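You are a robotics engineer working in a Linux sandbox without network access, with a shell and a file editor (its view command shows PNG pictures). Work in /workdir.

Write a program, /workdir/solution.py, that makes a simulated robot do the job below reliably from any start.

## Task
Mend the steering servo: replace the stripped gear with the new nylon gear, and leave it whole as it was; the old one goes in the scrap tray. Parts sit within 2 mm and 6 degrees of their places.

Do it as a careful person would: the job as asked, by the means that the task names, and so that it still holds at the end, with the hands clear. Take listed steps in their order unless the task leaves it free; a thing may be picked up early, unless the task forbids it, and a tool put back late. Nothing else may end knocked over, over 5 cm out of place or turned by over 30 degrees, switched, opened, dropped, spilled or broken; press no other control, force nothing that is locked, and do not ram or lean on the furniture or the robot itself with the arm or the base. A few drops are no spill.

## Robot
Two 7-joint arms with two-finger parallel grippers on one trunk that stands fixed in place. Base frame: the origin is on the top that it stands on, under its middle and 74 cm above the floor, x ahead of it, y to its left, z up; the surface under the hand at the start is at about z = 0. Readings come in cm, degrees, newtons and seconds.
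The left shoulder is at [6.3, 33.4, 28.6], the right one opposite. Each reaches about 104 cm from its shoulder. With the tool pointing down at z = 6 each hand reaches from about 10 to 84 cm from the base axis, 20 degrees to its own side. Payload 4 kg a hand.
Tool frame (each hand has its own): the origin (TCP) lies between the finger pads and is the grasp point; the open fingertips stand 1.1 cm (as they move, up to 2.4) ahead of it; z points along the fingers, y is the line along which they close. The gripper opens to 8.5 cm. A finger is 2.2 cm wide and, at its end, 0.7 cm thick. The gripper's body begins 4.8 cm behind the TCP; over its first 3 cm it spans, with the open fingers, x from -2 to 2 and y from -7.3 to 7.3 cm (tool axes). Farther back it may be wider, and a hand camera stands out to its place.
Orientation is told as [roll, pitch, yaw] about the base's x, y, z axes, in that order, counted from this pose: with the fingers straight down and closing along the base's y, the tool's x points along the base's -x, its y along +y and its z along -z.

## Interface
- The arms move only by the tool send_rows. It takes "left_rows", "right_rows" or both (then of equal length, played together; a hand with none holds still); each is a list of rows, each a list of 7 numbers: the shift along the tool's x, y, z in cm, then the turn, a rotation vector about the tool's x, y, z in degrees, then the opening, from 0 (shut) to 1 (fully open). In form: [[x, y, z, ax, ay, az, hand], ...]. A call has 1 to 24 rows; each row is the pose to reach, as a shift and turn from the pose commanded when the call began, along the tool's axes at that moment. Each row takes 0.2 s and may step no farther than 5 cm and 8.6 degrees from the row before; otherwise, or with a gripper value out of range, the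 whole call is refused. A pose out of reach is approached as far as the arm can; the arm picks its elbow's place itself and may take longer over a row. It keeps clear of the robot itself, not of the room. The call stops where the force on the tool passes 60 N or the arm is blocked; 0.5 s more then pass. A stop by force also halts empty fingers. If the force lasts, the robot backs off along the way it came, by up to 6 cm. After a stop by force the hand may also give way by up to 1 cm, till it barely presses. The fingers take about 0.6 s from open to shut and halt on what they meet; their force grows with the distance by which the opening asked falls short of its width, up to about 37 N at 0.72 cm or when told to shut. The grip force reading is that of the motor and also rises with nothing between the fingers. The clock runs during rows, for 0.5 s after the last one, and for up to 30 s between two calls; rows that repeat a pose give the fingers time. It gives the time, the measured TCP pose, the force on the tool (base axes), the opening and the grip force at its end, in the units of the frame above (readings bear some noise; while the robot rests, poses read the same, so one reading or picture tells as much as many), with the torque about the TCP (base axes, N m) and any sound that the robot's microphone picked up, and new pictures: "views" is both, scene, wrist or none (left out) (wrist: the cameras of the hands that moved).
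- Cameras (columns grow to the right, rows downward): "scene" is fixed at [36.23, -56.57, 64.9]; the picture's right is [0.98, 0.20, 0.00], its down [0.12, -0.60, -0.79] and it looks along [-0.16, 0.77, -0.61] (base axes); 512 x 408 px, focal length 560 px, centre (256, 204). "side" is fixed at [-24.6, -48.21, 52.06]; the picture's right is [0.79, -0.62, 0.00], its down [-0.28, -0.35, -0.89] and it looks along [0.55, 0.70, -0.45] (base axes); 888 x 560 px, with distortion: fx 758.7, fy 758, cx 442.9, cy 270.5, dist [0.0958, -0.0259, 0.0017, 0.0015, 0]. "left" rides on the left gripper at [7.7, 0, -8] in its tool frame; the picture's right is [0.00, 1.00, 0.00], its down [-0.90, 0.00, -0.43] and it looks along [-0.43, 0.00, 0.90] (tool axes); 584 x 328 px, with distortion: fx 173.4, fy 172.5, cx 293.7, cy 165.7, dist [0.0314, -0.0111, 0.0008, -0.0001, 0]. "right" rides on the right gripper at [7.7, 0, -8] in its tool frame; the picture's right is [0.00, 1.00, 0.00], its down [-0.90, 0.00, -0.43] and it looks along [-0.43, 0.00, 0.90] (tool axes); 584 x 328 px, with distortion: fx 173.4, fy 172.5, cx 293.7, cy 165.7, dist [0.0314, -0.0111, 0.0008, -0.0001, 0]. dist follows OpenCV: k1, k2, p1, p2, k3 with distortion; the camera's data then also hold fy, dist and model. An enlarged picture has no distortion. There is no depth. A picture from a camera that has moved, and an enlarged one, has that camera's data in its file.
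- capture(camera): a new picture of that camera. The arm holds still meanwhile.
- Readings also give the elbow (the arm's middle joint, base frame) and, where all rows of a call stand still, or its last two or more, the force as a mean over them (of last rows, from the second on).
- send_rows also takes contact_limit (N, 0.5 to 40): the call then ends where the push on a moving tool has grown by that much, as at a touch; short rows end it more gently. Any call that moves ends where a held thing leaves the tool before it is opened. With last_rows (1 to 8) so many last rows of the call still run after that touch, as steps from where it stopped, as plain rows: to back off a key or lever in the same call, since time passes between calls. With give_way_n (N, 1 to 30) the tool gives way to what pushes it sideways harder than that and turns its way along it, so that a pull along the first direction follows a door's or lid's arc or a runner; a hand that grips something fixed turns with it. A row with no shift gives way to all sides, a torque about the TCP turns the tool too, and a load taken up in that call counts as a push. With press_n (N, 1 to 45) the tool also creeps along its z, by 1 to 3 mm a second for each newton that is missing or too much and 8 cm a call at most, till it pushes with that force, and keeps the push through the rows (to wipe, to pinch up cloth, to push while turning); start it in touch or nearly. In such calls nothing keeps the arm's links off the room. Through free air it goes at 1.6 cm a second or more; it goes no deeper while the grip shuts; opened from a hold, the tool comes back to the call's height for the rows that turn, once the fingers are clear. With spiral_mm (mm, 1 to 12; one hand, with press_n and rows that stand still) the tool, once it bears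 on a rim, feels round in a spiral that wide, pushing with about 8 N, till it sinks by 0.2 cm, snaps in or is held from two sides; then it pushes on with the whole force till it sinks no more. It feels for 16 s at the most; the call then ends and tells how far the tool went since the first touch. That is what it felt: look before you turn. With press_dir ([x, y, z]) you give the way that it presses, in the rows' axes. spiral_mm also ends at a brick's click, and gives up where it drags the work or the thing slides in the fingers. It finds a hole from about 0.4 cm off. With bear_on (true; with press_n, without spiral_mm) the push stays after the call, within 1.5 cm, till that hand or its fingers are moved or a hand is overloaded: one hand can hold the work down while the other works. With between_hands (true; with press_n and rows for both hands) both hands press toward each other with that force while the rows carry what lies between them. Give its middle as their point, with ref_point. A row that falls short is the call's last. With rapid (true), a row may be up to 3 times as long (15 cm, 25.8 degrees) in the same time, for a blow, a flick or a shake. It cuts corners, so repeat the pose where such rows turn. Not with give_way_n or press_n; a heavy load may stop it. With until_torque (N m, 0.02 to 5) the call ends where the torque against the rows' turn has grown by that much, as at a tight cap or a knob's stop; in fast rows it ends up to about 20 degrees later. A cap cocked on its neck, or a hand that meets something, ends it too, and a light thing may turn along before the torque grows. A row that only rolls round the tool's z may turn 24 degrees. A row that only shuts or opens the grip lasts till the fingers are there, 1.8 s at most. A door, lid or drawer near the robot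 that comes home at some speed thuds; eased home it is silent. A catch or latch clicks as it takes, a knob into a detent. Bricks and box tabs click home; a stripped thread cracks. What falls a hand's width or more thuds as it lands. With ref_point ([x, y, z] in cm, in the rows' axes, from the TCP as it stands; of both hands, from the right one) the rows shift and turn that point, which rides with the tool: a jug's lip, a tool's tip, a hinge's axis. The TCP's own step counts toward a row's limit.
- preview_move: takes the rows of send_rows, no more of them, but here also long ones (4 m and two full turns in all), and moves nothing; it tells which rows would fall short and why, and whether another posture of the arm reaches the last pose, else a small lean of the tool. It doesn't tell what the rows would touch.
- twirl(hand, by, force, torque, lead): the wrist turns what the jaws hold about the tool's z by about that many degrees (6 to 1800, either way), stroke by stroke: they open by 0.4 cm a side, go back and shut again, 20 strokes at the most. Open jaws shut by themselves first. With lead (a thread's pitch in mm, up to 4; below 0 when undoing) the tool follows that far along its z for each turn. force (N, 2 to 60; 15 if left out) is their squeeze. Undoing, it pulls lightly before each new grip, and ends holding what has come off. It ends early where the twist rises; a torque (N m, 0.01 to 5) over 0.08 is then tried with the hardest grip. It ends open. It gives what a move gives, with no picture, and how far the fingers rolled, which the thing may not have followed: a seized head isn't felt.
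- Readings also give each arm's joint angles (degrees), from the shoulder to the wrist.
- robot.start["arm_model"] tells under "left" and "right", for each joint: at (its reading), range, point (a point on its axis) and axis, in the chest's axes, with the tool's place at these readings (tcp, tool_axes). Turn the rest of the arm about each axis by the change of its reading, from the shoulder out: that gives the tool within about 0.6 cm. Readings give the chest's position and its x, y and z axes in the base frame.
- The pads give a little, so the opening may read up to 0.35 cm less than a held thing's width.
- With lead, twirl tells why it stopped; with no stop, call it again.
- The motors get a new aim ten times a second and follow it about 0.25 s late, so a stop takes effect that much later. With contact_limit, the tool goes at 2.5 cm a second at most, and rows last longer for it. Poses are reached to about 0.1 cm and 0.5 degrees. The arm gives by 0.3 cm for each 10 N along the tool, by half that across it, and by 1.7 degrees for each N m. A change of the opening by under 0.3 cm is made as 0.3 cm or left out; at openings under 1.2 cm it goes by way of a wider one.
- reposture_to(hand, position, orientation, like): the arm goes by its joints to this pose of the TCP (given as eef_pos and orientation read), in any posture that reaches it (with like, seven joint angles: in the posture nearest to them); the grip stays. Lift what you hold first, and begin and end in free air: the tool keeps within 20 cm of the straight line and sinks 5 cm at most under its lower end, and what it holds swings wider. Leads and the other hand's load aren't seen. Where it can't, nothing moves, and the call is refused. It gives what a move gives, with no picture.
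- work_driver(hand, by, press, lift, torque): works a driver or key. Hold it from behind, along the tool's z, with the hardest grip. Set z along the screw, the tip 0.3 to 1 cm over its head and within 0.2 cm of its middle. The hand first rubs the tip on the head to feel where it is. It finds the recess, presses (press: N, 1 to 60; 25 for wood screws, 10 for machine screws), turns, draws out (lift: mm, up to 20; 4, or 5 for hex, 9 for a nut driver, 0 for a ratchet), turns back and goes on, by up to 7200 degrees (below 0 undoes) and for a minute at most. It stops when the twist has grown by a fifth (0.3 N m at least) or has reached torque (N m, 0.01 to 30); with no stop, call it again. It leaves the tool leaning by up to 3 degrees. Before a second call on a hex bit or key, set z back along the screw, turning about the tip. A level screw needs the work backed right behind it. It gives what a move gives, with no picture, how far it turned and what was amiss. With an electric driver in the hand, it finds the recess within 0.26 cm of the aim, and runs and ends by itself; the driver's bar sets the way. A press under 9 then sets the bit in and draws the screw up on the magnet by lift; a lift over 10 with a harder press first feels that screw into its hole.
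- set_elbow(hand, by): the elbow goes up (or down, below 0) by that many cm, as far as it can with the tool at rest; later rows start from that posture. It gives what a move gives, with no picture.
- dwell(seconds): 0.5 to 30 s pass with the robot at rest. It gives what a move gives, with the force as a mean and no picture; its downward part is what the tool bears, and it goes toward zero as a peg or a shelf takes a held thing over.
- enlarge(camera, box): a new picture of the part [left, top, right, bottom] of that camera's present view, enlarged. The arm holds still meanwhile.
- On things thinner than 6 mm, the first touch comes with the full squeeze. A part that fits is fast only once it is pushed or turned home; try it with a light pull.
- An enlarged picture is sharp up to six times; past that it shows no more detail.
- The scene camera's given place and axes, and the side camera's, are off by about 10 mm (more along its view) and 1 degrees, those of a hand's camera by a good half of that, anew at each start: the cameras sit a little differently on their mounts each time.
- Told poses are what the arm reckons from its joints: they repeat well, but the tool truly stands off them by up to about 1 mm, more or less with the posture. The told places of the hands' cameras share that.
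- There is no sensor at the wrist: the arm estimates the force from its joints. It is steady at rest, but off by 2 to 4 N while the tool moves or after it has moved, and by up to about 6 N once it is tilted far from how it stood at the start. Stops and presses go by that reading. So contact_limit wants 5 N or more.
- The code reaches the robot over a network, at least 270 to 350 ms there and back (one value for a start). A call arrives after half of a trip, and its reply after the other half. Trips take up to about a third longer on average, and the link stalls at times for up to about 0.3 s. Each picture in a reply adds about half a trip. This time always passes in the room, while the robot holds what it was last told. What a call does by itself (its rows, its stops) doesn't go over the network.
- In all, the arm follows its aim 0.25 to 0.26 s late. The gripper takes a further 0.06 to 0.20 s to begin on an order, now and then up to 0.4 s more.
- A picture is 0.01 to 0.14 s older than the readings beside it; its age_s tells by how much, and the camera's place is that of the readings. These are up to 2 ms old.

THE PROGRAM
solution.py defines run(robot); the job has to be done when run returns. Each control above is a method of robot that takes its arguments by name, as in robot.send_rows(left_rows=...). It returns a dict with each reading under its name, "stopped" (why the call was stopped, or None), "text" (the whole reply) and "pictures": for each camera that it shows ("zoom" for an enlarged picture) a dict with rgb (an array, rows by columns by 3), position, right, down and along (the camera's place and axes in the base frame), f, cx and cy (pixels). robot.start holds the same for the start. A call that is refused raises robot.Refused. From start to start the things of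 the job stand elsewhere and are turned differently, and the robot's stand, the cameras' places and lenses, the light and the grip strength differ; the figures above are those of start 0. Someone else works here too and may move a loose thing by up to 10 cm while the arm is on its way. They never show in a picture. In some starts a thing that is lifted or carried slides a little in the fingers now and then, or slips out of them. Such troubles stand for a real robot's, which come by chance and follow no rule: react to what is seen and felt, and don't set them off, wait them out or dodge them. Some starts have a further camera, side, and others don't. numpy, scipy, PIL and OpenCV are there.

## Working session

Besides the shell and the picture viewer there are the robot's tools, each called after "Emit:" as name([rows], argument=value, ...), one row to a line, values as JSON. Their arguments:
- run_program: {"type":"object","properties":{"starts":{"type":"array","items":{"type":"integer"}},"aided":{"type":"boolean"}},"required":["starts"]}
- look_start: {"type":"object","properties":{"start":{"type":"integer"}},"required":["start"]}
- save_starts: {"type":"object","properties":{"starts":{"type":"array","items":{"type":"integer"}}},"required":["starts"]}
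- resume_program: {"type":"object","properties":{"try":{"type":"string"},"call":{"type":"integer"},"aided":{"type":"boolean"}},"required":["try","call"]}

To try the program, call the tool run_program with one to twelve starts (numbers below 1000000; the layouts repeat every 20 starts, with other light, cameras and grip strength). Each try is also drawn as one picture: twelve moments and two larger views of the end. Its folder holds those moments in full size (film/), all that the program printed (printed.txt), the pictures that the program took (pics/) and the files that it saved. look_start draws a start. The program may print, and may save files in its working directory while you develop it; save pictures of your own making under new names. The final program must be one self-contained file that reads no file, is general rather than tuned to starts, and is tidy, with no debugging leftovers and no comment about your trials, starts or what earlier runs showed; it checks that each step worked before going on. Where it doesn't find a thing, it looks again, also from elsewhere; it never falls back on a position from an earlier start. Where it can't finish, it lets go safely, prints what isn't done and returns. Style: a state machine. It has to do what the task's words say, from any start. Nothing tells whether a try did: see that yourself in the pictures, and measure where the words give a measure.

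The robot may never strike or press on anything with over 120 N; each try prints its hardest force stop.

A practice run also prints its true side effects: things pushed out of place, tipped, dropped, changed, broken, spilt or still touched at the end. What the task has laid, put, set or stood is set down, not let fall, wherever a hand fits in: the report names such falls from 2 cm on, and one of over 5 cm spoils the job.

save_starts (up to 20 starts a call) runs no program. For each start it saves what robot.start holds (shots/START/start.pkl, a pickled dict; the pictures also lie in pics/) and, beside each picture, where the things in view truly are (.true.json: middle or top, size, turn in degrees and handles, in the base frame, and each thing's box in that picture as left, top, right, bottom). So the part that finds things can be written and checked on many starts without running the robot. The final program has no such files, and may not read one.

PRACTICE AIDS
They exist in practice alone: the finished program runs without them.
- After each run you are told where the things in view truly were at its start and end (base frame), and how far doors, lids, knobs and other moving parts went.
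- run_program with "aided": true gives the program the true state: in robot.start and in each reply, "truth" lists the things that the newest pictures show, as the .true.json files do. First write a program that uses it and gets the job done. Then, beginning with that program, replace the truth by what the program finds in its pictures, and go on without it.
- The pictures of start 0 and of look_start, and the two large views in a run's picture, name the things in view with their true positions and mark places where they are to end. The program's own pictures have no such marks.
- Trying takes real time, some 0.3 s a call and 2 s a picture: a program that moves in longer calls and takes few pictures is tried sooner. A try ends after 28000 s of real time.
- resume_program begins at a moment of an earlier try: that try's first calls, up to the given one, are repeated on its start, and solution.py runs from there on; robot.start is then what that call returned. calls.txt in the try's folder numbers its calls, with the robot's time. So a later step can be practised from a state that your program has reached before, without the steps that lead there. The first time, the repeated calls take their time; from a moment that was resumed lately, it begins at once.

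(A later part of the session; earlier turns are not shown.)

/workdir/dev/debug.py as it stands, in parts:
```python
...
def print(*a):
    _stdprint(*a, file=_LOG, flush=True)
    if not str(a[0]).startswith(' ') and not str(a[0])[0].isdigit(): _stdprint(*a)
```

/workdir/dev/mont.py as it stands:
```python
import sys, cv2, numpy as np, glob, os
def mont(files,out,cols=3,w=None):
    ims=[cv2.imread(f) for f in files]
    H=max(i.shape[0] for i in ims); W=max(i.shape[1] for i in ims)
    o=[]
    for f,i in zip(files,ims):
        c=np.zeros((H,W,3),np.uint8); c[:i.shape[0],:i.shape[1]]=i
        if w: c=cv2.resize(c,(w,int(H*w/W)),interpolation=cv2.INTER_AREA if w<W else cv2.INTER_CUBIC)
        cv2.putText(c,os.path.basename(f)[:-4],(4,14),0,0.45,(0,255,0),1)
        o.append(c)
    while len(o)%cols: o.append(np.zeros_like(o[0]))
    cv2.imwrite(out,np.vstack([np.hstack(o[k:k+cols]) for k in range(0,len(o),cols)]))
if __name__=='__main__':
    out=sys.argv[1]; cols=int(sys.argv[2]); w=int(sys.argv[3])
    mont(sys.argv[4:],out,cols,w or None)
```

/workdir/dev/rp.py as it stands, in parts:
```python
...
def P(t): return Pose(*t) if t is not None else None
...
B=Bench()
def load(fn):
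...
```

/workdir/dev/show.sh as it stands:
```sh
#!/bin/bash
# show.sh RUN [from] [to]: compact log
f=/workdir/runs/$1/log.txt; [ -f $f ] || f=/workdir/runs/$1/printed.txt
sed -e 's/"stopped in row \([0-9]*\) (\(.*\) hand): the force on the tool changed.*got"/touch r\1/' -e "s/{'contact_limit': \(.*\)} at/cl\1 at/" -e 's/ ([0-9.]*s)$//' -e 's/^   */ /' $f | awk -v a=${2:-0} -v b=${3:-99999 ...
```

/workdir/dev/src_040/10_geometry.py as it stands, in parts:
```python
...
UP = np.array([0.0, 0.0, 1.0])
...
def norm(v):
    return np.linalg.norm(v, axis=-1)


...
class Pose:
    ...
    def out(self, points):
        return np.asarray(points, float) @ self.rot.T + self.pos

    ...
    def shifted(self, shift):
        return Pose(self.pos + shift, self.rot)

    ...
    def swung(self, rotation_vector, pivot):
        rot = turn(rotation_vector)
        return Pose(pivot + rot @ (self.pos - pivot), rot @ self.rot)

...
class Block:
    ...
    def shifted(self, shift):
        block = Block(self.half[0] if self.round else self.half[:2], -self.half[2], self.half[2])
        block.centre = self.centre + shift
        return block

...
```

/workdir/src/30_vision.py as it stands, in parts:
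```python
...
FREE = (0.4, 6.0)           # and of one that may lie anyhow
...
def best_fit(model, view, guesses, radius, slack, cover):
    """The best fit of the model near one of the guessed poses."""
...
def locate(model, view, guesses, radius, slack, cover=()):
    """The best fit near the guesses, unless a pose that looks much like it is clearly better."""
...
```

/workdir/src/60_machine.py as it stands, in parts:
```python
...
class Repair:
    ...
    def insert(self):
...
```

Emit:
run_program(starts=[123,147,117,118,116,109,113,100], aided=true)

```text
start 123: the program ran to its end; ended at 475 s after 311 calls; force stops 0; side effects: none; picture: runs/042_start123/film.png
truly, at the start (base frame, cm): steering servo middle [27.1, -4.2, 4.2], turned -137.0 degrees; nylon gear middle [20.5, 4.1, 1.9], turned 103.0 degrees; gear cover middle [27.3, -4.1, 6.5], turned -137.0 degrees; blue servo horn middle [25.9, -5.4, 8.5], turned -137.0 degrees; scrap tray top [35.3, 6.8, 1.5], turned -150.0 degrees; leaflet middle [45.3, -14.7, 13.3], turned -139.0 degrees; scrap tray middle [35.3, 6.8, 2.4], turned -150.0 degrees; repair board middle [26.7, 0.1, 1.4], turned -132.0 degrees; teal club t-shirt middle [62.4, 36.8, 4.3], its own corners (two of the hem, then the upper outer ends) [[70.8, 46.1, 0.9], [62.2, 34.3, 0.2], [61.9, 51.2, 0.3], [72.7, 38.2, 0.1]], the middle of its top edge [51.2, 29.7, 1.1], 13% lying open
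truly, at the end (base frame, cm): steering servo middle [27.1, -4.2, 4.2], turned -137.0 degrees; nylon gear middle [27.1, -4.2, 6.3], turned -13.0 degrees; gear cover middle [27.3, -4.1, 6.5], turned -137.0 degrees; blue servo horn middle [25.9, -5.4, 8.5], turned -137.0 degrees; stripped gear middle [35.3, 7.0, 2.3], turned -10.0 degrees; scrap tray top [35.3, 6.9, 1.5], turned -150.0 degrees; repair board middle [26.7, 0.2, 1.4], turned -132.0 degrees; leaflet middle [45.3, -14.7, 13.3], turned -139.0 degrees; scrap tray middle [35.3, 6.9, 2.4], turned -150.0 degrees
DROP ('stripped gear', 'scrap tray')
CARRY: the stripped gear left the fingers
VERIFY: the nylon gear came down beside its seat
The servo is mended.

start 147: the program ran to its end; ended at 491 s after 305 calls; force stops 0; side effects: none; picture: runs/042_start147/film.png
truly, at the start (base frame, cm): steering servo middle [32.2, 18.0, 4.2], turned -91.0 degrees; nylon gear middle [26.2, -12.3, 1.9], turned 162.0 degrees; gear cover middle [32.2, 18.2, 6.5], turned -91.0 degrees; blue servo horn middle [32.2, 16.3, 8.5], turned -91.0 degrees; scrap tray top [22.3, 4.3, 1.5], turned 66.0 degrees; teal club t-shirt middle [33.1, 55.2, 4.3], its own corners (two of the hem, then the upper outer ends) [[32.5, 67.7, 0.9], [34.7, 53.2, 0.2], [22.6, 64.9, 0.3], [39.4, 63.4, 0.1]], the middle of its top edge [30.3, 42.2, 1.1], 13% lying open; leaflet middle [54.0, 6.2, 13.3], turned -86.0 degrees; repair board middle [30.2, 6.7, 1.4], turned -88.0 degrees; scrap tray middle [22.3, 4.3, 2.4], turned 66.0 degrees
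truly, at the end (base frame, cm): steering servo middle [32.2, 18.0, 4.2], turned -91.0 degrees; nylon gear middle [32.2, 18.0, 6.3], turned 119.0 degrees; gear cover middle [32.2, 18.2, 6.5], turned -91.0 degrees; blue servo horn middle [32.2, 16.3, 8.5], turned -91.0 degrees; stripped gear middle [22.3, 4.4, 2.4], turned -88.0 degrees; scrap tray top [22.3, 4.3, 1.5], turned 66.0 degrees; repair board middle [30.2, 6.7, 1.4], turned -88.0 degrees; scrap tray middle [22.3, 4.3, 2.4], turned 66.0 degrees; leaflet middle [54.0, 6.2, 13.3], turned -86.0 degrees; teal club t-shirt middle [33.1, 55.2, 4.3], its own corners (two of the hem, then the upper outer ends) [[32.5, 67.7, 0.9], [34.7, 53.2, 0.2], [22.6, 64.9, 0.3], [39.4, 63.4, 0.1]], the middle of its top edge [30.3, 42.2, 1.1], 13% lying open
DROP ('stripped gear', 'scrap tray')
CARRY: the stripped gear left the fingers
The servo is mended.

start 117: the program ran to its end; ended at 640 s after 394 calls; force stops 0; side effects: none; picture: runs/042_start117/film.png
truly, at the start (base frame, cm): steering servo middle [33.5, 8.5, 4.2], turned -87.0 degrees; nylon gear middle [19.5, -17.7, 1.9], turned -100.0 degrees; gear cover middle [33.5, 8.7, 6.5], turned -87.0 degrees; blue servo horn middle [33.6, 6.8, 8.5], turned -87.0 degrees; scrap tray top [17.6, -9.4, 1.3], turned 178.0 degrees; leaflet middle [53.0, -1.1, 13.3], turned -91.0 degrees; repair board middle [29.1, 1.4, 1.4], turned -95.0 degrees; teal club t-shirt middle [28.1, 50.2, 4.3], its own corners (two of the hem, then the upper outer ends) [[27.5, 62.7, 0.9], [29.7, 48.2, 0.2], [17.6, 59.9, 0.3], [34.4, 58.4, 0.1]], the middle of its top edge [25.3, 37.2, 1.1], 13% lying open
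truly, at the end (base frame, cm): steering servo middle [33.4, 8.4, 4.2], turned -87.0 degrees; nylon gear middle [33.4, 8.4, 6.3], turned -56.0 degrees; gear cover middle [33.4, 8.6, 6.5], turned -87.0 degrees; blue servo horn middle [33.5, 6.7, 8.5], turned -87.0 degrees; stripped gear middle [13.6, -8.8, 1.6], turned -100.0 degrees; scrap tray top [15.2, -9.1, 1.0], turned 175.0 degrees; repair board middle [29.1, 1.5, 1.4], turned -95.0 degrees; leaflet middle [53.0, -1.1, 13.3], turned -91.0 degrees; scrap tray middle [15.1, -9.1, 1.9], turned 175.0 degrees; teal club t-shirt middle [28.1, 50.2, 4.3], its own corners (two of the hem, then the upper outer ends) [[27.5, 62.7, 0.9], [29.7, 48.2, 0.2], [17.6, 59.9, 0.3], [34.4, 58.4, 0.1]], the middle of its top edge [25.3, 37.2, 1.1], 13% lying open
DROP ('gear cover', 'servo')
CARRY: the gear cover left the fingers
ALIGN: the gear cover slid in the fingers
INSPECT: the stripped gear is not where it was
INSPECT: the stripped gear is not where it was
The servo is mended.

start 118: the program ran to its end; ended at 372 s after 262 calls; force stops 0; side effects: none; picture: runs/042_start118/film.png
truly, at the start (base frame, cm): steering servo middle [24.7, 5.5, 4.2], turned -82.0 degrees; nylon gear middle [25.4, -5.6, 1.9], turned 79.0 degrees; gear cover middle [24.7, 5.7, 6.5], turned -82.0 degrees; blue servo horn middle [24.9, 3.8, 8.5], turned -82.0 degrees; scrap tray top [13.1, -12.7, 1.2], turned -160.0 degrees; leaflet middle [54.5, 2.7, 13.3], turned -90.0 degrees; repair board middle [26.6, 0.9, 1.4], turned -97.0 degrees; scrap tray middle [12.9, -12.7, 2.0], turned -160.0 degrees; teal club t-shirt middle [28.1, 50.2, 4.3], its own corners (two of the hem, then the upper outer ends)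 [[27.5, 62.7, 0.9], [29.7, 48.2, 0.2], [17.6, 59.9, 0.3], [34.4, 58.4, 0.1]], the middle of its top edge [25.3, 37.2, 1.1], 13% lying open
truly, at the end (base frame, cm): steering servo middle [24.8, 5.4, 4.2], turned -82.0 degrees; brass gear middle [24.5, 7.1, 6.0], turned -81.0 degrees; nylon gear middle [25.9, -7.1, 1.9], turned 75.0 degrees; output gear middle [29.4, -1.0, 2.1], turned 49.0 degrees; gear cover middle [32.0, 16.6, 2.4], turned -80.0 degrees; blue servo horn middle [22.4, 20.9, 1.8], turned -70.0 degrees; stripped gear middle [11.6, -12.0, 1.8], turned -67.0 degrees; scrap tray top [12.1, -11.9, 1.1], turned -174.0 degrees; leaflet middle [54.5, 2.7, 13.3], turned -90.0 degrees; repair board middle [26.6, 0.9, 1.4], turned -97.0 degrees; scrap tray middle [12.0, -11.9, 1.9], turned -174.0 degrees; teal club t-shirt middle [28.1, 50.2, 4.3], its own corners (two of the hem, then the upper outer ends) [[27.5, 62.7, 0.9], [29.7, 48.2, 0.2], [17.6, 59.9, 0.3], [34.4, 58.4, 0.1]], the middle of its top edge [25.3, 37.2, 1.1], 13% lying open
DROP ('output gear', 'peg')
CARRY: the output gear left the fingers
APPROACH: the nylon gear is not where it was
SEARCH: the nylon gear is nowhere to be seen
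Not done: the nylon gear is not in the servo; the output gear is not in the servo; the gear cover is not in the servo; the servo horn is not in the servo

start 116: the program ran to its end; ended at 482 s after 320 calls; force stops 0; side effects: none; picture: runs/042_start116/film.png
truly, at the start (base frame, cm): steering servo middle [38.2, 16.9, 4.2], turned -167.0 degrees; nylon gear middle [22.5, 14.4, 0.9], turned -16.0 degrees; gear cover middle [38.4, 16.9, 6.5], turned -167.0 degrees; blue servo horn middle [36.5, 16.5, 8.5], turned -167.0 degrees; scrap tray top [32.5, 3.1, 1.5], turned -80.0 degrees; leaflet middle [49.2, -10.6, 13.3], turned -138.0 degrees; scrap tray middle [32.5, 3.1, 2.4], turned -80.0 degrees; repair board middle [33.2, 11.7, 1.4], turned -125.0 degrees; teal club t-shirt middle [69.5, 43.9, 4.3], its own corners (two of the hem, then the upper outer ends) [[77.9, 53.2, 0.9], [69.2, 41.3, 0.2], [69.0, 58.2, 0.3], [79.7, 45.3, 0.1]], the middle of its top edge [58.3, 36.7, 1.1], 13% lying open
truly, at the end (base frame, cm): steering servo middle [38.2, 16.9, 4.2], turned -167.0 degrees; nylon gear middle [38.2, 16.9, 6.3], turned 13.0 degrees; gear cover middle [38.4, 16.9, 6.5], turned -167.0 degrees; blue servo horn middle [36.6, 16.5, 8.5], turned 148.0 degrees; stripped gear middle [32.5, 3.2, 2.3], turned -161.0 degrees; scrap tray top [32.5, 3.1, 1.5], turned -80.0 degrees; repair board middle [33.3, 11.7, 1.4], turned -125.0 degrees; scrap tray middle [32.5, 3.1, 2.4], turned -80.0 degrees; leaflet middle [49.2, -10.6, 13.3], turned -138.0 degrees
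APPROACH: the servo horn is not where it was
DROP ('servo horn', 'servo')
CARRY: the servo horn left the fingers
The servo is mended.

start 109: the program ran to its end; ended at 617 s after 364 calls; force stops 0; side effects: none; picture: runs/042_start109/film.png
truly, at the start (base frame, cm): steering servo middle [30.5, 13.5, 4.2], turned -126.0 degrees; nylon gear middle [20.1, -9.3, 1.9], turned 2.0 degrees; gear cover middle [30.6, 13.7, 6.5], turned -126.0 degrees; blue servo horn middle [29.5, 12.2, 8.5], turned -126.0 degrees; scrap tray top [13.6, 1.6, 1.1], turned 114.0 degrees; leaflet middle [53.6, 7.2, 13.3], turned -90.0 degrees; repair board middle [27.3, 6.5, 1.4], turned -100.0 degrees; teal club t-shirt middle [28.2, 60.2, 4.3], its own corners (two of the hem, then the upper outer ends) [[27.5, 72.7, 0.9], [29.8, 58.2, 0.2], [17.6, 69.9, 0.3], [34.4, 68.4, 0.1]], the middle of its top edge [25.3, 47.2, 1.1], 13% lying open; scrap tray middle [13.5, 1.6, 2.0], turned 114.0 degrees
truly, at the end (base frame, cm): steering servo middle [30.5, 13.3, 4.2], turned -124.0 degrees; nylon gear middle [30.5, 13.3, 6.3], turned 30.0 degrees; gear cover middle [30.6, 13.4, 6.5], turned -124.0 degrees; blue servo horn middle [29.5, 11.9, 8.5], turned -124.0 degrees; stripped gear middle [11.5, 3.0, 1.6], turned -146.0 degrees; scrap tray top [13.8, 2.9, 1.1], turned 103.0 degrees; repair board middle [27.4, 6.5, 1.4], turned -100.0 degrees; leaflet middle [53.6, 7.2, 13.3], turned -90.0 degrees; scrap tray middle [13.7, 2.9, 1.9], turned 103.0 degrees; teal club t-shirt middle [28.2, 60.2, 4.3], its own corners (two of the hem, then the upper outer ends) [[27.5, 72.7, 0.9], [29.8, 58.2, 0.2], [17.6, 69.9, 0.3], [34.4, 68.4, 0.1]], the middle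 of its top edge [25.3, 47.2, 1.1], 13% lying open
DROP ('output gear', 'servo')
CARRY: the output gear left the fingers
The servo is mended.

start 113: the program ran to its end; ended at 545 s after 327 calls; force stops 0; side effects: none; picture: runs/042_start113/film.png
truly, at the start (base frame, cm): steering servo middle [26.7, 8.4, 4.2], turned -85.0 degrees; nylon gear middle [15.6, -5.9, 0.8], turned -14.0 degrees; gear cover middle [26.6, 8.6, 6.5], turned -85.0 degrees; blue servo horn middle [26.8, 6.8, 8.5], turned -85.0 degrees; scrap tray top [17.1, -15.9, 1.2], turned -117.0 degrees; leaflet middle [51.8, -2.0, 13.3], turned -89.0 degrees; repair board middle [25.7, -1.9, 1.4], turned -80.0 degrees; scrap tray middle [17.0, -16.0, 2.1], turned -117.0 degrees; teal club t-shirt middle [28.1, 50.2, 4.3], its own corners (two of the hem, then the upper outer ends) [[27.5, 62.7, 0.9], [29.7, 48.2, 0.2], [17.6, 59.9, 0.3], [34.4, 58.4, 0.1]], the middle of its top edge [25.3, 37.2, 1.1], 13% lying open
truly, at the end (base frame, cm): steering servo middle [26.8, 8.4, 4.2], turned -85.0 degrees; nylon gear middle [26.8, 8.4, 6.3], turned 65.0 degrees; gear cover middle [26.7, 8.6, 6.5], turned -85.0 degrees; blue servo horn middle [26.9, 6.8, 8.5], turned -85.0 degrees; stripped gear middle [13.8, -17.6, 1.6], turned 170.0 degrees; scrap tray top [15.6, -17.5, 1.1], turned -103.0 degrees; repair board middle [25.8, -1.9, 1.4], turned -80.0 degrees; leaflet middle [51.8, -2.0, 13.3], turned -89.0 degrees; scrap tray middle [15.5, -17.5, 2.0], turned -103.0 degrees; teal club t-shirt middle [28.1, 50.2, 4.3], its own corners (two of the hem, then the upper outer ends) [[27.5, 62.7, 0.9], [29.7, 48.2, 0.2], [17.6, 59.9, 0.3], [34.4, 58.4, 0.1]],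 the middle of its top edge [25.3, 37.2, 1.1], 13% lying open
DROP ('gear cover', None)
CARRY: the gear cover left the fingers
The servo is mended.

start 100: the program ran to its end; ended at 579 s after 352 calls; force stops 0; side effects: none; picture: runs/042_start100/film.png
truly, at the start (base frame, cm): steering servo middle [27.2, 9.8, 4.2], turned -100.0 degrees; nylon gear middle [23.6, -11.6, 1.9], turned -4.0 degrees; gear cover middle [27.3, 10.0, 6.5], turned -100.0 degrees; blue servo horn middle [26.9, 8.1, 8.5], turned -100.0 degrees; scrap tray top [14.4, -2.9, 1.1], turned -15.0 degrees; leaflet middle [50.9, 12.0, 13.3], turned -94.0 degrees; repair board middle [25.9, 6.4, 1.4], turned -86.0 degrees; scrap tray middle [14.3, -2.9, 2.0], turned -15.0 degrees; teal club t-shirt middle [28.2, 60.2, 4.3], its own corners (two of the hem, then the upper outer ends) [[27.5, 72.7, 0.9], [29.8, 58.2, 0.2], [17.6, 69.9, 0.3], [34.4, 68.4, 0.1]], the middle of its top edge [25.3, 47.2, 1.1], 13% lying open
truly, at the end (base frame, cm): steering servo middle [27.3, 9.7, 4.2], turned -99.0 degrees; nylon gear middle [27.3, 9.7, 6.3], turned -39.0 degrees; gear cover middle [27.3, 9.9, 6.5], turned -99.0 degrees; blue servo horn middle [27.0, 8.0, 8.5], turned -99.0 degrees; stripped gear middle [12.7, -4.5, 1.7], turned -93.0 degrees; scrap tray top [13.0, -4.1, 1.0], turned 2.0 degrees; repair board middle [25.9, 6.4, 1.4], turned -86.0 degrees; leaflet middle [50.9, 12.0, 13.3], turned -94.0 degrees; scrap tray middle [12.9, -4.1, 1.9], turned 2.0 degrees; teal club t-shirt middle [28.2, 60.2, 4.3], its own corners (two of the hem, then the upper outer ends) [[27.5, 72.7, 0.9], [29.8, 58.2, 0.2], [17.6, 69.9, 0.3], [34.4, 68.4, 0.1]], the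 middle of its top edge [25.3, 47.2, 1.1], 13% lying open
DROP ('nylon gear', 'servo')
CARRY: the nylon gear left the fingers
The servo is mended.
```

```bash
cd /workdir && grep -n "nylon" runs/042_start118/log.txt | cut -c1-120 | head -20; dev/show.sh 042_start118 240 420 | grep -v elbow | cut -c1-250 | head -80
```

```text
41:  71.8 SEARCH right nylon gear -> None
97:      TRUE steering servo [24.8, 5.4, 4.2] -82.0 0; brass gear [24.5, 7.1, 6.0] -82.0 0; nylon gear [25.9, -7.1, 1.9]
139: 233.4 PLAN right nylon gear -> servo
141: 233.4 APPROACH right nylon gear -> servo
144:APPROACH: the nylon gear is not where it was
145: 239.7 RECOVER right nylon gear -> servo
146:      TRUE steering servo [24.8, 5.4, 4.2] -82.0 0; brass gear [24.5, 7.1, 6.0] -81.0 0; nylon gear [25.9, -7.1, 1.9
147: 239.7 SEARCH right nylon gear -> servo
167:SEARCH: the nylon gear is nowhere to be seen
168: 368.2 ABANDON right nylon gear -> servo
169:      TRUE steering servo [24.8, 5.4, 4.2] -82.0 0; brass gear [24.5, 7.1, 6.0] -81.0 0; nylon gear [25.9, -7.1, 1.9
170: 368.2 WITHDRAW right nylon gear -> servo
171: 372.2 REPORT right nylon gear -> servo
172:Not done: the nylon gear is not in the servo; the output gear is not in the servo; the gear cover is not in the serv
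 368.2 ABANDON right nylon gear -> servo
 TRUE steering servo [24.8, 5.4, 4.2] -82.0 0; brass gear [24.5, 7.1, 6.0] -81.0 0; nylon gear [25.9, -7.1, 1.9] 75.0 0; output gear [29.4, -1.0, 2.1] 49.0 115; gear cover [32.0, 16.6, 2.4] -80.0 0; blue servo horn [22.4
 368.2 WITHDRAW right nylon gear -> servo
 372.2 REPORT right nylon gear -> servo
Not done: the nylon gear is not in the servo; the output gear is not in the servo; the gear cover is not in the servo; the servo horn is not in the servo
```

```bash
cd /workdir && sed -n '41,47p;93,167p' runs/042_start118/log.txt | cut -c1-260 | grep -v elbow
```

```text
  71.8 SEARCH right nylon gear -> None
      L020 n=62 share 0.83 [25.51 -5.68  1.25] yaw 3.1 tilt 0.6 (0.7s)
      leaflet [18.63  0.12]
  79.8 PLAN right servo horn -> None
      grasp [24.98  3.76 10.59] yaw 127.9 tilt 0.0 berth [22.42 20.78  1.1 ] yaw -70.0 tilt 0.0 goal [22.42 20.78  3.8 ] yaw 140.0 tilt 0.0 lift 0.0 (2.9s)
  79.8 APPROACH right servo horn -> None
      L021 n=1 share 0.81 [24.77  5.49  1.1 ] yaw -82.0 tilt 0.0 (0.2s)
DROP ('output gear', 'peg')
 177.3 CARRY right output gear -> peg
CARRY: the output gear left the fingers
 177.3 RECOVER right output gear -> peg
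      TRUE steering servo [24.8, 5.4, 4.2] -82.0 0; brass gear [24.5, 7.1, 6.0] -82.0 0; nylon gear [25.9, -7.1, 1.9] 75.0 0; output gear [29.4, -1.0, 2.1] 49.0 115; gear cover [32.0, 16.6, 2.4] -80.0 0; blue servo horn [22.4, 20.9, 1.8] -70.0 0; stripped gear
 177.3 SEARCH right output gear -> peg
      L033 n=47 share 0.34 [25.84 -6.72  1.17] yaw -1.9 tilt 4.0 (1.4s)
      L034 n=47 share 0.65 [25.89 -7.01  0.79] yaw -1.8 tilt 0.6 (0.6s)
      leaflet [18.64  0.12]
 189.6 PLAN right stripped gear -> scrap tray
      grasp [24.86  5.05  8.27] yaw -81.9 tilt 12.0 berth [ 13.07 -12.73   1.6 ] yaw -80.0 tilt 0.0 goal [ 13.13 -13.06   4.37] yaw -80.0 tilt 12.0 lift 0.0 (1.6s)
 189.6 APPROACH right stripped gear -> scrap tray
      L035 n=1 share 0.72 [24.79  5.35  1.1 ] yaw -81.9 tilt 0.0 (0.2s)
      L036 n=1 share 0.70 [24.79  5.38  5.48] yaw -68.1 tilt 0.1 (0.2s)
         stripped gear in servo: [-0.05  0.01  4.4 ] yaw 13.8 tilt 0.0 
 197.4 PLAN right stripped gear -> scrap tray
      grasp [24.83  5.07  8.27] yaw -81.9 tilt 12.0 berth [ 13.07 -12.73   1.6 ] yaw -66.2 tilt 0.0 goal [ 13.13 -13.06   4.37] yaw -80.0 tilt 12.0 lift 0.0 (1.5s)
 197.4 APPROACH right stripped gear -> scrap tray
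      L037 n=1 share 0.70 [24.79  5.35  1.1 ] yaw -81.9 tilt 0.0 (0.2s)
      L038 n=1 share 0.71 [24.79  5.38  5.48] yaw -68.1 tilt 0.1 (0.2s)
         stripped gear in servo: [-0.05  0.01  4.4 ] yaw 13.8 tilt 0.0 
 202.0 GRASP right stripped gear -> scrap tray
      send {'contact_limit': 6.0} at [24.83  5.06  8.24] err [-0.01 -0.01 -0.03] F [ 2.2 -3.1 -0.7] w 3.43 
 213.6 CARRY right stripped gear -> scrap tray
      L039 n=60 share 0.79 [ 12.27 -11.91   0.74] yaw 6.9 tilt 8.5 (0.3s)
      L040 n=1 share 0.82 [ 12.26 -11.93   0.71] yaw 6.9 tilt 7.9 (0.1s)
      L041 n=1 share 0.62 [ 13.1  -12.57  11.17] yaw -66.4 tilt 0.4 (0.1s)
         stripped gear in hand: [-0.88  0.08 -2.64] yaw 13.6 tilt 12.3 [ 0.41 12.26 -0.  ]
 216.2 PLAN right stripped gear -> scrap tray
      grasp [ 13.09 -12.9   13.94] yaw -80.0 tilt 11.9 berth [ 12.15 -11.91   1.5 ] yaw -66.4 tilt 0.0 goal [ 12.14 -12.22   4.27] yaw -80.0 tilt 12.3 lift 0.0 (0.3s)
 216.2 CARRY right stripped gear -> scrap tray
      send  at [ 12.09 -12.15  14.02] err [-0.04  0.01  0.02] F [ 4.2  0.3 -3.2] w 2.29 
      L042 n=60 share 0.82 [ 12.25 -11.96   0.72] yaw 7.1 tilt 8.2 (0.3s)
      L043 n=1 share 0.87 [ 12.24 -11.96   0.71] yaw 7.0 tilt 7.9 (0.1s)
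      L044 n=1 share 0.67 [ 12.07 -11.9   11.26] yaw -66.3 tilt 0.2 (0.2s)
         stripped gear in hand: [-0.83  0.04 -2.64] yaw 13.8 tilt 12.3 [ 0.34 12.31 -0.  ]
 219.6 ALIGN right stripped gear -> scrap tray
      L045 n=1 share 0.70 [ 12.09 -11.95   4.49] yaw -66.5 tilt 0.1 (0.2s)
         stripped gear in hand: [-0.8   0.02 -2.68] yaw 13.5 tilt 12.3 [ 0.39 12.27 -0.  ]
 225.1 LAY right stripped gear -> scrap tray
      send {'contact_limit': 6.0} at [ 12.18 -12.16   4.71] err [ 0.01 -0.02 -0.01] F [ 2.2 -0.6 -0.6] w 2.21 
 228.5 RELEASE right stripped gear -> scrap tray
      L046 n=60 share 0.90 [ 12.19 -11.89   0.7 ] yaw 6.3 tilt 8.3 (0.3s)
      L047 n=1 share 0.79 [ 12.19 -11.89   0.72] yaw 6.3 tilt 8.3 (0.1s)
      L048 n=1 share 0.71 [ 11.75 -12.     1.  ] yaw -53.4 tilt 7.5 (0.6s)
         stripped gear in scrap tray: [-0.41 -0.07  0.34] yaw -59.7 tilt 0.9 
 233.4 PLAN right nylon gear -> servo
      grasp [25.63 -6.03  3.71] yaw -70.7 tilt 0.0 berth [24.79  5.35  5.5 ] yaw -8.1 tilt 0.0 goal [24.84  4.95  8.11] yaw -81.9 tilt 0.0 lift 0.0 (1.3s)
 233.4 APPROACH right nylon gear -> servo
      L049 n=1 share 0.07 [25.46 -6.11  1.1 ] yaw -0.7 tilt 2.1 (0.2s)
      L050 n=62 share 0.77 [25.92 -7.11  1.12] yaw -11.7 tilt 0.0 (0.6s)
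APPROACH: the nylon gear is not where it was
 239.7 RECOVER right nylon gear -> servo
      TRUE steering servo [24.8, 5.4, 4.2] -82.0 0; brass gear [24.5, 7.1, 6.0] -81.0 0; nylon gear [25.9, -7.1, 1.9] 75.0 0; output gear [29.4, -1.0, 2.1] 49.0 115; gear cover [32.0, 16.6, 2.4] -80.0 0; blue servo horn [22.4, 20.9, 1.8] -70.0 0; stripped gear
 239.7 SEARCH right nylon gear -> servo
      L051 n=62 share 0.81 [25.89 -7.09  2.54] yaw 171.6 tilt 179.9 (0.9s)
      L052 n=124 share 0.33 [14.1  -6.89  2.05] yaw 8.0 tilt 68.4 (2.4s)
      L053 n=124 share 0.43 [16.3  -4.87  1.36] yaw -96.5 tilt 79.8 (2.6s)
      L054 n=62 share 0.27 [29.19 -0.61  2.27] yaw 11.3 tilt 88.9 (1.6s)
      L055 n=62 share 0.82 [25.95 -7.13  1.05] yaw -11.6 tilt 0.7 (0.7s)
      L056 n=62 share 0.28 [29.21 -0.6   2.36] yaw 16.7 tilt 87.8 (2.1s)
      L057 n=62 share 0.10 [  9.76 -14.55   1.27] yaw -111.5 tilt 90.9 (0.9s)
      L058 n=124 share 0.49 [17.25  1.02  1.35] yaw -102.4 tilt 106.3 (2.4s)
      L059 n=62 share 0.35 [17.15  3.09  1.92] yaw 77.4 tilt 101.9 (2.2s)
      L060 n=124 share 0.44 [ 22.52 -20.77   2.17] yaw -172.8 tilt 87.9 (2.1s)
      L061 n=124 share 0.18 [ 27.85 -21.2    2.6 ] yaw 163.0 tilt 114.1 (1.0s)
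      L062 n=62 share 0.22 [ 24.99 -21.41   1.23] yaw 178.7 tilt 88.4 (0.9s)
      L063 n=62 share 0.11 [ 32.19 -21.61   1.46] yaw 133.4 tilt 33.5 (0.8s)
      L064 n=124 share 0.11 [35.12 -8.52  1.33] yaw -131.4 tilt 90.4 (0.9s)
      L065 n=62 share 0.19 [28.03  0.18  2.39] yaw 29.5 tilt 92.7 (0.9s)
      L066 n=124 share 0.13 [ 34.08 -16.82   1.26] yaw 58.2 tilt 89.6 (0.8s)
      L067 n=124 share 0.38 [19.65 17.42  2.36] yaw -99.6 tilt 87.6 (1.7s)
      L068 n=124 share 0.15 [ 14.47 -14.75   1.26] yaw -12.8 tilt 90.8 (0.9s)
      L069 n=124 share 0.37 [35.19 -7.99  1.4 ] yaw -86.0 tilt 105.3 (1.4s)
SEARCH: the nylon gear is nowhere to be seen
```

```bash
cd /workdir && cat > /tmp/t5.py <<'E'
import os; os.environ['OMP_NUM_THREADS']='1'; os.environ['OPENBLAS_NUM_THREADS']='1'
import sys; sys.path.insert(0,'/workdir/dev')
from rp import *
cv2.setNumThreads(1)
from multiprocessing import Pool
def one(fn):
    d=pickle.load(open(fn,'rb'))
    if d['name'] not in ('nylon gear','output gear') or d['held']==d['name'] or d['share']<0.42 or d['name'] in d['seated']: return
    r=P(d['result'])
    if r.tilt<8 and len(d['guesses'])==1: return
    d=load(fn); part=d['thing']; other=B.nylon if part is B.output else B.output
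    pose=d['result']; wheel=pose.out(part.handling.grip.height*UP)
    cover=[(f,b) for f,b in d['cover'] if not (len(b)==3 and norm(f.pos-pose.pos)<3.5)]
    mine=best_fit(part.model,d['view'],[pose],0.6,FREE,cover)
    g=pose.shifted(wheel-pose.out(other.handling.grip.height*UP))
    th=locate(other.model,d['view'],[g,g.swung(180*g.rot[:,0],wheel)],0.6,FREE,cover)
    return fn[14:-4],d['name'],len(d['guesses']),pose.tilt,d['share'],mine.share,th.share,mine.evidence,th.evidence
files=[f for p in ('031','035','036','037','040','041','042') for f in sorted(glob.glob('/workdir/runs/%s*/L*.pkl'%p))]
R=[r for r in Pool(os.cpu_count()).map(one,files,8) if r]
R.sort(key=lambda r:r[5]-r[6])
print(len(R))
for r in R[:60]: print('%s %s n%d tilt %.0f was %.2f mine %.2f theirs %.2f ev %d %d'%r)
E
time python /tmp/t5.py
```

```text
182
042_start118/L034 output gear n47 tilt 1 was 0.65 mine 0.68 theirs 0.84 ev 95 173
040_start146/L048 nylon gear n62 tilt 1 was 0.71 mine 0.71 theirs 0.85 ev 108 162
031_start147/L055 output gear n1 tilt 65 was 0.61 mine 0.60 theirs 0.69 ev 53 88
031_start147/L059 output gear n1 tilt 65 was 0.51 mine 0.51 theirs 0.53 ev 12 22
031_start147/L057 output gear n1 tilt 65 was 0.61 mine 0.59 theirs 0.61 ev 51 56
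031_start147/L054 output gear n1 tilt 65 was 0.61 mine 0.61 theirs 0.62 ev 57 61
031_start147/L034 output gear n47 tilt 65 was 0.44 mine 0.45 theirs 0.44 ev -14 -17
031_start147/L058 output gear n1 tilt 65 was 0.47 mine 0.48 theirs 0.45 ev 2 -7
042_start100/L057 nylon gear n1 tilt 180 was 0.91 mine 0.90 theirs 0.88 ev 173 168
031_start147/L056 output gear n1 tilt 65 was 0.56 mine 0.57 theirs 0.54 ev 39 25
042_start100/L056 nylon gear n1 tilt 180 was 0.93 mine 0.93 theirs 0.88 ev 182 170
036_start130/L062 output gear n1 tilt 56 was 0.85 mine 0.85 theirs 0.80 ev 166 128
037_start132/L059 output gear n102 tilt 1 was 0.58 mine 0.60 theirs 0.53 ev 56 24
036_start150/L073 output gear n1 tilt 54 was 0.89 mine 0.89 theirs 0.82 ev 187 138
040_start146/L034 output gear n47 tilt 115 was 0.47 mine 0.47 theirs 0.37 ev -7 -53
031_start147/L063 output gear n1 tilt 115 was 0.64 mine 0.62 theirs 0.52 ev 71 20
035_start148/L064 output gear n47 tilt 0 was 0.86 mine 0.87 theirs 0.77 ev 184 123
041_start115/L062 output gear n1 tilt 179 was 0.65 mine 0.66 theirs 0.57 ev 95 40
041_start115/L072 output gear n1 tilt 55 was 0.88 mine 0.88 theirs 0.78 ev 176 118
036_start150/L066 output gear n47 tilt 115 was 0.61 mine 0.59 theirs 0.49 ev 56 4
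036_start150/L058 output gear n1 tilt 116 was 0.60 mine 0.59 theirs 0.49 ev 49 4
042_start109/L065 output gear n196 tilt 114 was 0.51 mine 0.52 theirs 0.42 ev 20 -24
042_start118/L051 nylon gear n62 tilt 180 was 0.81 mine 0.76 theirs 0.65 ev 118 80
035_start151/L067 output gear n1 tilt 55 was 0.66 mine 0.62 theirs 0.52 ev 52 14
041_start115/L060 output gear n47 tilt 180 was 0.84 mine 0.88 theirs 0.78 ev 183 127
041_start115/L071 output gear n1 tilt 55 was 0.88 mine 0.88 theirs 0.77 ev 188 122
035_start151/L063 output gear n1 tilt 115 was 0.57 mine 0.57 theirs 0.47 ev 48 -6
037_start131/L054 output gear n1 tilt 115 was 0.58 mine 0.57 theirs 0.46 ev 45 -12
035_start151/L062 output gear n47 tilt 115 was 0.59 mine 0.58 theirs 0.47 ev 50 -2
040_start146/L068 output gear n1 tilt 115 was 0.51 mine 0.52 theirs 0.41 ev 19 -35
041_start115/L061 output gear n1 tilt 180 was 0.82 mine 0.82 theirs 0.70 ev 157 96
041_start115/L070 output gear n1 tilt 56 was 0.70 mine 0.68 theirs 0.56 ev 91 37
036_start150/L072 output gear n1 tilt 54 was 0.92 mine 0.92 theirs 0.80 ev 207 135
041_start115/L065 output gear n1 tilt 114 was 0.53 mine 0.50 theirs 0.38 ev 11 -43
035_start146/L060 output gear n47 tilt 0 was 0.79 mine 0.80 theirs 0.67 ev 152 81
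036_start130/L061 output gear n1 tilt 56 was 0.93 mine 0.93 theirs 0.80 ev 215 137
040_start140/L020 nylon gear n62 tilt 1 was 0.80 mine 0.81 theirs 0.68 ev 159 92
035_start150/L034 output gear n102 tilt 54 was 0.66 mine 0.65 theirs 0.52 ev 76 18
042_start109/L072 output gear n1 tilt 54 was 0.74 mine 0.73 theirs 0.60 ev 120 55
035_start150/L055 output gear n1 tilt 54 was 0.93 mine 0.93 theirs 0.79 ev 200 124
031_start147/L078 output gear n1 tilt 56 was 0.67 mine 0.67 theirs 0.52 ev 88 19
041_start146/L036 output gear n47 tilt 0 was 0.78 mine 0.79 theirs 0.64 ev 146 67
031_start147/L077 output gear n1 tilt 56 was 0.56 mine 0.57 theirs 0.42 ev 41 -28
035_start150/L054 output gear n1 tilt 54 was 0.91 mine 0.91 theirs 0.76 ev 205 119
042_start109/L066 output gear n1 tilt 114 was 0.65 mine 0.63 theirs 0.48 ev 79 1
040_start146/L073 output gear n1 tilt 56 was 0.55 mine 0.54 theirs 0.38 ev 28 -43
040_start146/L020 nylon gear n62 tilt 1 was 0.86 mine 0.87 theirs 0.72 ev 187 108
042_start109/L071 output gear n1 tilt 54 was 0.63 mine 0.63 theirs 0.47 ev 72 -2
040_start155/L020 nylon gear n62 tilt 0 was 0.83 mine 0.83 theirs 0.68 ev 168 89
036_start130/L034 output gear n47 tilt 114 was 0.53 mine 0.54 theirs 0.38 ev 24 -22
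035_start141/L020 nylon gear n62 tilt 0 was 0.88 mine 0.88 theirs 0.72 ev 189 109
041_start123/L066 nylon gear n62 tilt 1 was 0.84 mine 0.84 theirs 0.68 ev 173 98
036_start150/L062 output gear n1 tilt 115 was 0.69 mine 0.68 theirs 0.52 ev 102 22
036_start130/L020 nylon gear n62 tilt 0 was 0.87 mine 0.87 theirs 0.71 ev 184 102
036_start142/L020 nylon gear n62 tilt 0 was 0.86 mine 0.86 theirs 0.70 ev 180 103
035_start143/L020 nylon gear n62 tilt 1 was 0.82 mine 0.81 theirs 0.65 ev 157 77
035_start144/L020 nylon gear n62 tilt 0 was 0.88 mine 0.88 theirs 0.72 ev 189 107
036_start130/L057 output gear n1 tilt 115 was 0.68 mine 0.68 theirs 0.52 ev 99 18
040_start144/L020 nylon gear n62 tilt 0 was 0.87 mine 0.87 theirs 0.71 ev 187 105
042_start118/L050 nylon gear n62 tilt 0 was 0.77 mine 0.84 theirs 0.68 ev 171 90
real	2m22.551s
user	4m33.268s
sys	0m3.496s
```

```bash
cd /workdir && grep -n -B6 -A8 "L048" runs/040_start146/log.txt | cut -c1-330 | grep -v elbow; python dev/mont.py /tmp/m.png 3 584 runs/040_start146/L048.jpg runs/042_start118/L0{34,50}.jpg
```

```text
129-      L046 n=1 share 0.05 [23.75  7.66  1.11] yaw -12.0 tilt 0.9 (0.2s)
130-      L047 n=62 share 0.21 [24.31  6.6   1.98] yaw 31.8 tilt 64.5 (0.9s)
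131-APPROACH: the nylon gear is not where it was
132- 230.9 RECOVER right nylon gear -> servo
133-      TRUE steering servo [35.4, 12.7, 4.2] 176.0 0; brass gear [37.1, 12.6, 6.0] 176.0 0; nylon gear [24.8, 5.5, 1.9] 104.0 180; output gear [27.9, 6.0, 2.1] -146.0 115; gear cover [39.4, 24.9, 2.4] -179.0 0; blue servo horn [33.6, 3.1, 1.8] 171.0 0; stripped gear [14.4, -2.4, 2.3] 160.0 0; leaflet [50.0, -7.8, 13.3] -129.0
134- 230.9 SEARCH right nylon gear -> servo
135:      L048 n=62 share 0.71 [24.82  5.53  1.46] yaw 0.1 tilt 1.5 (0.7s)
136-      leaflet [15.93  0.01]
137- 236.0 PLAN right nylon gear -> servo
138-      grasp [24.47  5.37  4.08] yaw -163.5 tilt 1.1 berth [35.43 12.73  5.5 ] yaw -21.0 tilt 0.0 goal [35.   12.77  8.11] yaw 175.5 tilt 0.9 lift 0.0 (1.9s)
139- 236.0 APPROACH right nylon gear -> servo
140-      L049 n=1 share 0.70 [24.86  5.56  1.43] yaw 0.0 tilt 0.8 (0.2s)
141-      L050 n=1 share 0.68 [24.87  5.56  1.34] yaw 10.0 tilt 0.2 (0.2s)
142- 246.4 PLAN right nylon gear -> servo
143-      grasp [24.41  5.34  3.71] yaw -153.5 tilt 0.0 berth [35.43 12.73  5.5 ] yaw -21.0 tilt 0.0 goal [35.03 12.77  8.11] yaw 175.5 tilt 0.0 lift 0.0 (0.9s)
```

View /tmp/m.png

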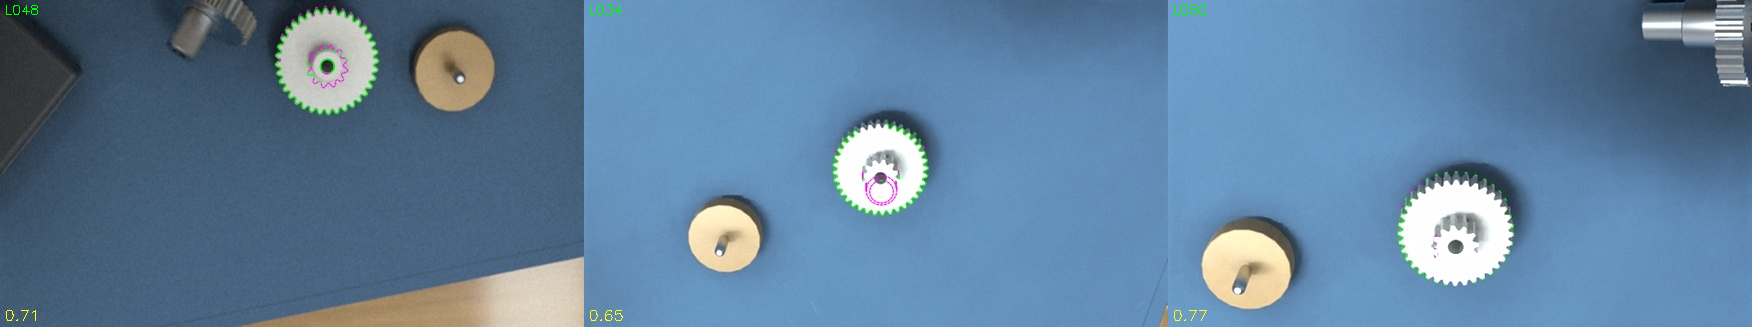

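```bash
cd /workdir && dev/show.sh 040_start146 246 420 | grep -v elbow | cut -c1-250 | head -70; tail -5 runs/040_start146/log.txt | cut -c1-200
```

```text
 246.4 PLAN right nylon gear -> servo
 grasp [24.41  5.34  3.71] yaw -153.5 tilt 0.0 berth [35.43 12.73  5.5 ] yaw -21.0 tilt 0.0 goal [35.03 12.77  8.11] yaw 175.5 tilt 0.0 lift 0.0
 246.4 APPROACH right nylon gear -> servo
 L051 n=1 share 0.69 [24.85  5.56  1.41] yaw 10.1 tilt 0.8
 L052 n=1 share 0.68 [24.86  5.56  1.32] yaw 0.1 tilt 0.1
 253.8 PLAN right nylon gear -> servo
 grasp [24.77  5.53  3.71] yaw -163.4 tilt 0.0 berth [35.43 12.73  5.5 ] yaw -21.0 tilt 0.0 goal [35.43 12.74  8.11] yaw 175.5 tilt 0.0 lift 0.0
 253.8 APPROACH right nylon gear -> servo
 L053 n=1 share 0.68 [24.9   5.57  1.43] yaw -10.0 tilt 0.2
 259.1 PLAN right nylon gear -> servo
 grasp [24.48  5.29  3.71] yaw -143.5 tilt 0.0 berth [35.43 12.73  5.5 ] yaw -51.0 tilt 0.0 goal [35.03 12.77  8.11] yaw 175.5 tilt 0.0 lift 0.0
 259.1 APPROACH right nylon gear -> servo
 L054 n=1 share 0.71 [24.85  5.55  1.42] yaw -10.0 tilt 0.7
 L055 n=1 share 0.68 [24.89  5.57  1.33] yaw 0.1 tilt 0.1
 265.3 PLAN right nylon gear -> servo
 grasp [24.8   5.53  3.71] yaw -163.4 tilt 0.0 berth [35.43 12.73  5.5 ] yaw -21.0 tilt 0.0 goal [35.43 12.74  8.11] yaw 175.5 tilt 0.0 lift 0.0
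 265.3 APPROACH right nylon gear -> servo
 L056 n=1 share 0.69 [24.88  5.57  1.4 ] yaw 10.0 tilt 0.9
 270.7 PLAN right nylon gear -> servo
 grasp [24.44  5.37  3.71] yaw -153.5 tilt 0.0 berth [35.43 12.73  5.5 ] yaw -21.0 tilt 0.0 goal [35.03 12.77  8.11] yaw 175.5 tilt 0.0 lift 0.0
 270.7 APPROACH right nylon gear -> servo
 L057 n=1 share 0.67 [24.88  5.58  1.43] yaw 10.1 tilt 0.1
 L058 n=1 share 0.68 [24.84  5.54  1.33] yaw 10.0 tilt 0.1
 276.7 GRASP right nylon gear -> servo
 send cl6.0 at [24.39  5.3   3.67] err [-0.02 -0.01 -0.03] F [-1.5  1.1 -1. ] w 3.35 
 288.0 CARRY right nylon gear -> servo
 L059 n=1 share 0.58 [35.44 12.73  1.1 ] yaw 175.5 tilt 0.0
 L060 n=1 share 0.58 [35.59 12.73 11.64] yaw -20.7 tilt 0.2
 nylon gear in hand: [-0.53 -0.01 -2.37] yaw 163.7 tilt 0.3 [-0.2   0.24  0.  ]
 290.0 ALIGN right nylon gear -> servo
 L061 n=1 share 0.61 [35.45 12.78  7.77] yaw -30.6 tilt 0.4
 nylon gear in hand: [-0.53 -0.02 -2.38] yaw 153.7 tilt 0.3 [ 0.   0.3 -0. ]
ALIGN: the nylon gear slid in the fingers
 292.9 RECOVER right nylon gear -> servo
 TRUE steering servo [35.4, 12.7, 4.2] 176.0 0; brass gear [37.1, 12.6, 6.0] 176.0 0; nylon gear [35.4, 12.8, 8.4] 74.0 180; output gear [27.9, 6.0, 2.1] -146.0 115; gear cover [39.4, 24.9, 2.4] -179.0 0; blue servo horn
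 296.6 PLAN right nylon gear -> servo
 grasp [34.94 12.78 14.02] yaw 175.7 tilt 0.2 berth [35.43 12.73  5.5 ] yaw -21.0 tilt 0.0 goal [34.92 12.67  7.88] yaw -174.7 tilt 0.3 lift 0.6
 296.6 CARRY right nylon gear -> servo
 L062 n=1 share 0.57 [35.42 12.72  1.1 ] yaw 175.4 tilt 0.0
 L063 n=1 share 0.58 [35.46 12.7  11.64] yaw -21.3 tilt 0.4
 nylon gear in hand: [-0.52 -0.01 -2.4 ] yaw 153.6 tilt 0.2 [ 0.07  0.16 -0.  ]
 298.5 ALIGN right nylon gear -> servo
 L064 n=1 share 0.56 [35.42 12.72  7.83] yaw -21.3 tilt 0.3
 nylon gear in hand: [-0.53 -0.03 -2.35] yaw 153.6 tilt 0.3 [-0.07  0.3   0.  ]
 303.3 INSERT right nylon gear -> servo
 send cl6.0 at [34.92 12.65  8.48] err [ 0.02 -0.   -0.  ] F [-0.5  1.   0.3] w 2.2 
 306.9 VERIFY right nylon gear -> servo
 L065 n=1 share 0.58 [35.45 12.7   6.09] yaw -20.9 tilt 0.2
 nylon gear in hand: [-0.55 -0.   -2.38] yaw 153.6 tilt 0.3 [-0.16  0.24  0.  ]
 306.9 RELEASE right nylon gear -> servo
 L066 n=1 share 0.63 [35.42 12.72  1.1 ] yaw 175.5 tilt 0.0
 L067 n=1 share 0.67 [35.47 12.73  5.75] yaw -13.3 tilt 0.2
 nylon gear in servo: [0.04 0.01 4.4 ] yaw 171.3 tilt 0.0 
 312.0 PLAN right output gear -> servo
 grasp [28.06  5.53  3.93] yaw -84.3 tilt 28.0 berth [25.94 -1.92  1.59] yaw 92.9 tilt 57.0 goal [26.11 -1.92  3.84] yaw 0.0 tilt 30.1 lift 0.0
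 312.0 APPROACH right output gear -> None
 L068 n=1 share 0.51 [27.77  7.52  2.89] yaw 7.3 tilt 114.6
 L069 n=1 share 0.70 [27.82  7.51  2.86] yaw 7.0 tilt 114.6
 339.8 GRASP right output gear -> None
 send cl6.0 at [27.99  5.5   3.94] err [-0.01 -0.04  0.01] F [-1.7  0.8  0.3] w 3.4 
 352.8 CARRY right output gear -> None
 L070 n=1 share 0.71 [25.98 -1.86 12.93] yaw 95.5 tilt 56.8
 output gear in hand: [-1.12  0.05 -1.86] yaw 93.9 tilt 87.0 [-1.36 86.96  0.  ]
 358.3 ALIGN right output gear -> None
 L071 n=1 share 0.70 [26.02 -2.    4.58] yaw 94.8 tilt 56.6
 output gear in hand: [-1.02  0.03 -1.9 ] yaw 93.6 tilt 86.9 [-0.97 86.86  0.  ]
 367.7 LAY right output gear -> None
 send cl6.0 at [25.91 -1.98  4.15] err [ 0.03 -0.02 -0.  ] F [-1.9  0.8  2.9] w 2.25 
 send cl6.0 at [25.88 -1.96  3.66] err [0.   0.   1.91] F [-0.2  2.4  4.4] w 2.25 [touch r7]
 373.4 RELEASE right output gear -> None
      L102 n=1 share 0.87 [33.65 12.91  7.91] yaw 175.1 tilt 2.2 (0.2s)
         servo horn in servo: [1.78 0.   6.79] yaw 0.0 tilt 0.0 
 515.2 WITHDRAW right None -> None
 519.2 REPORT right None -> None
The servo is mended.
```

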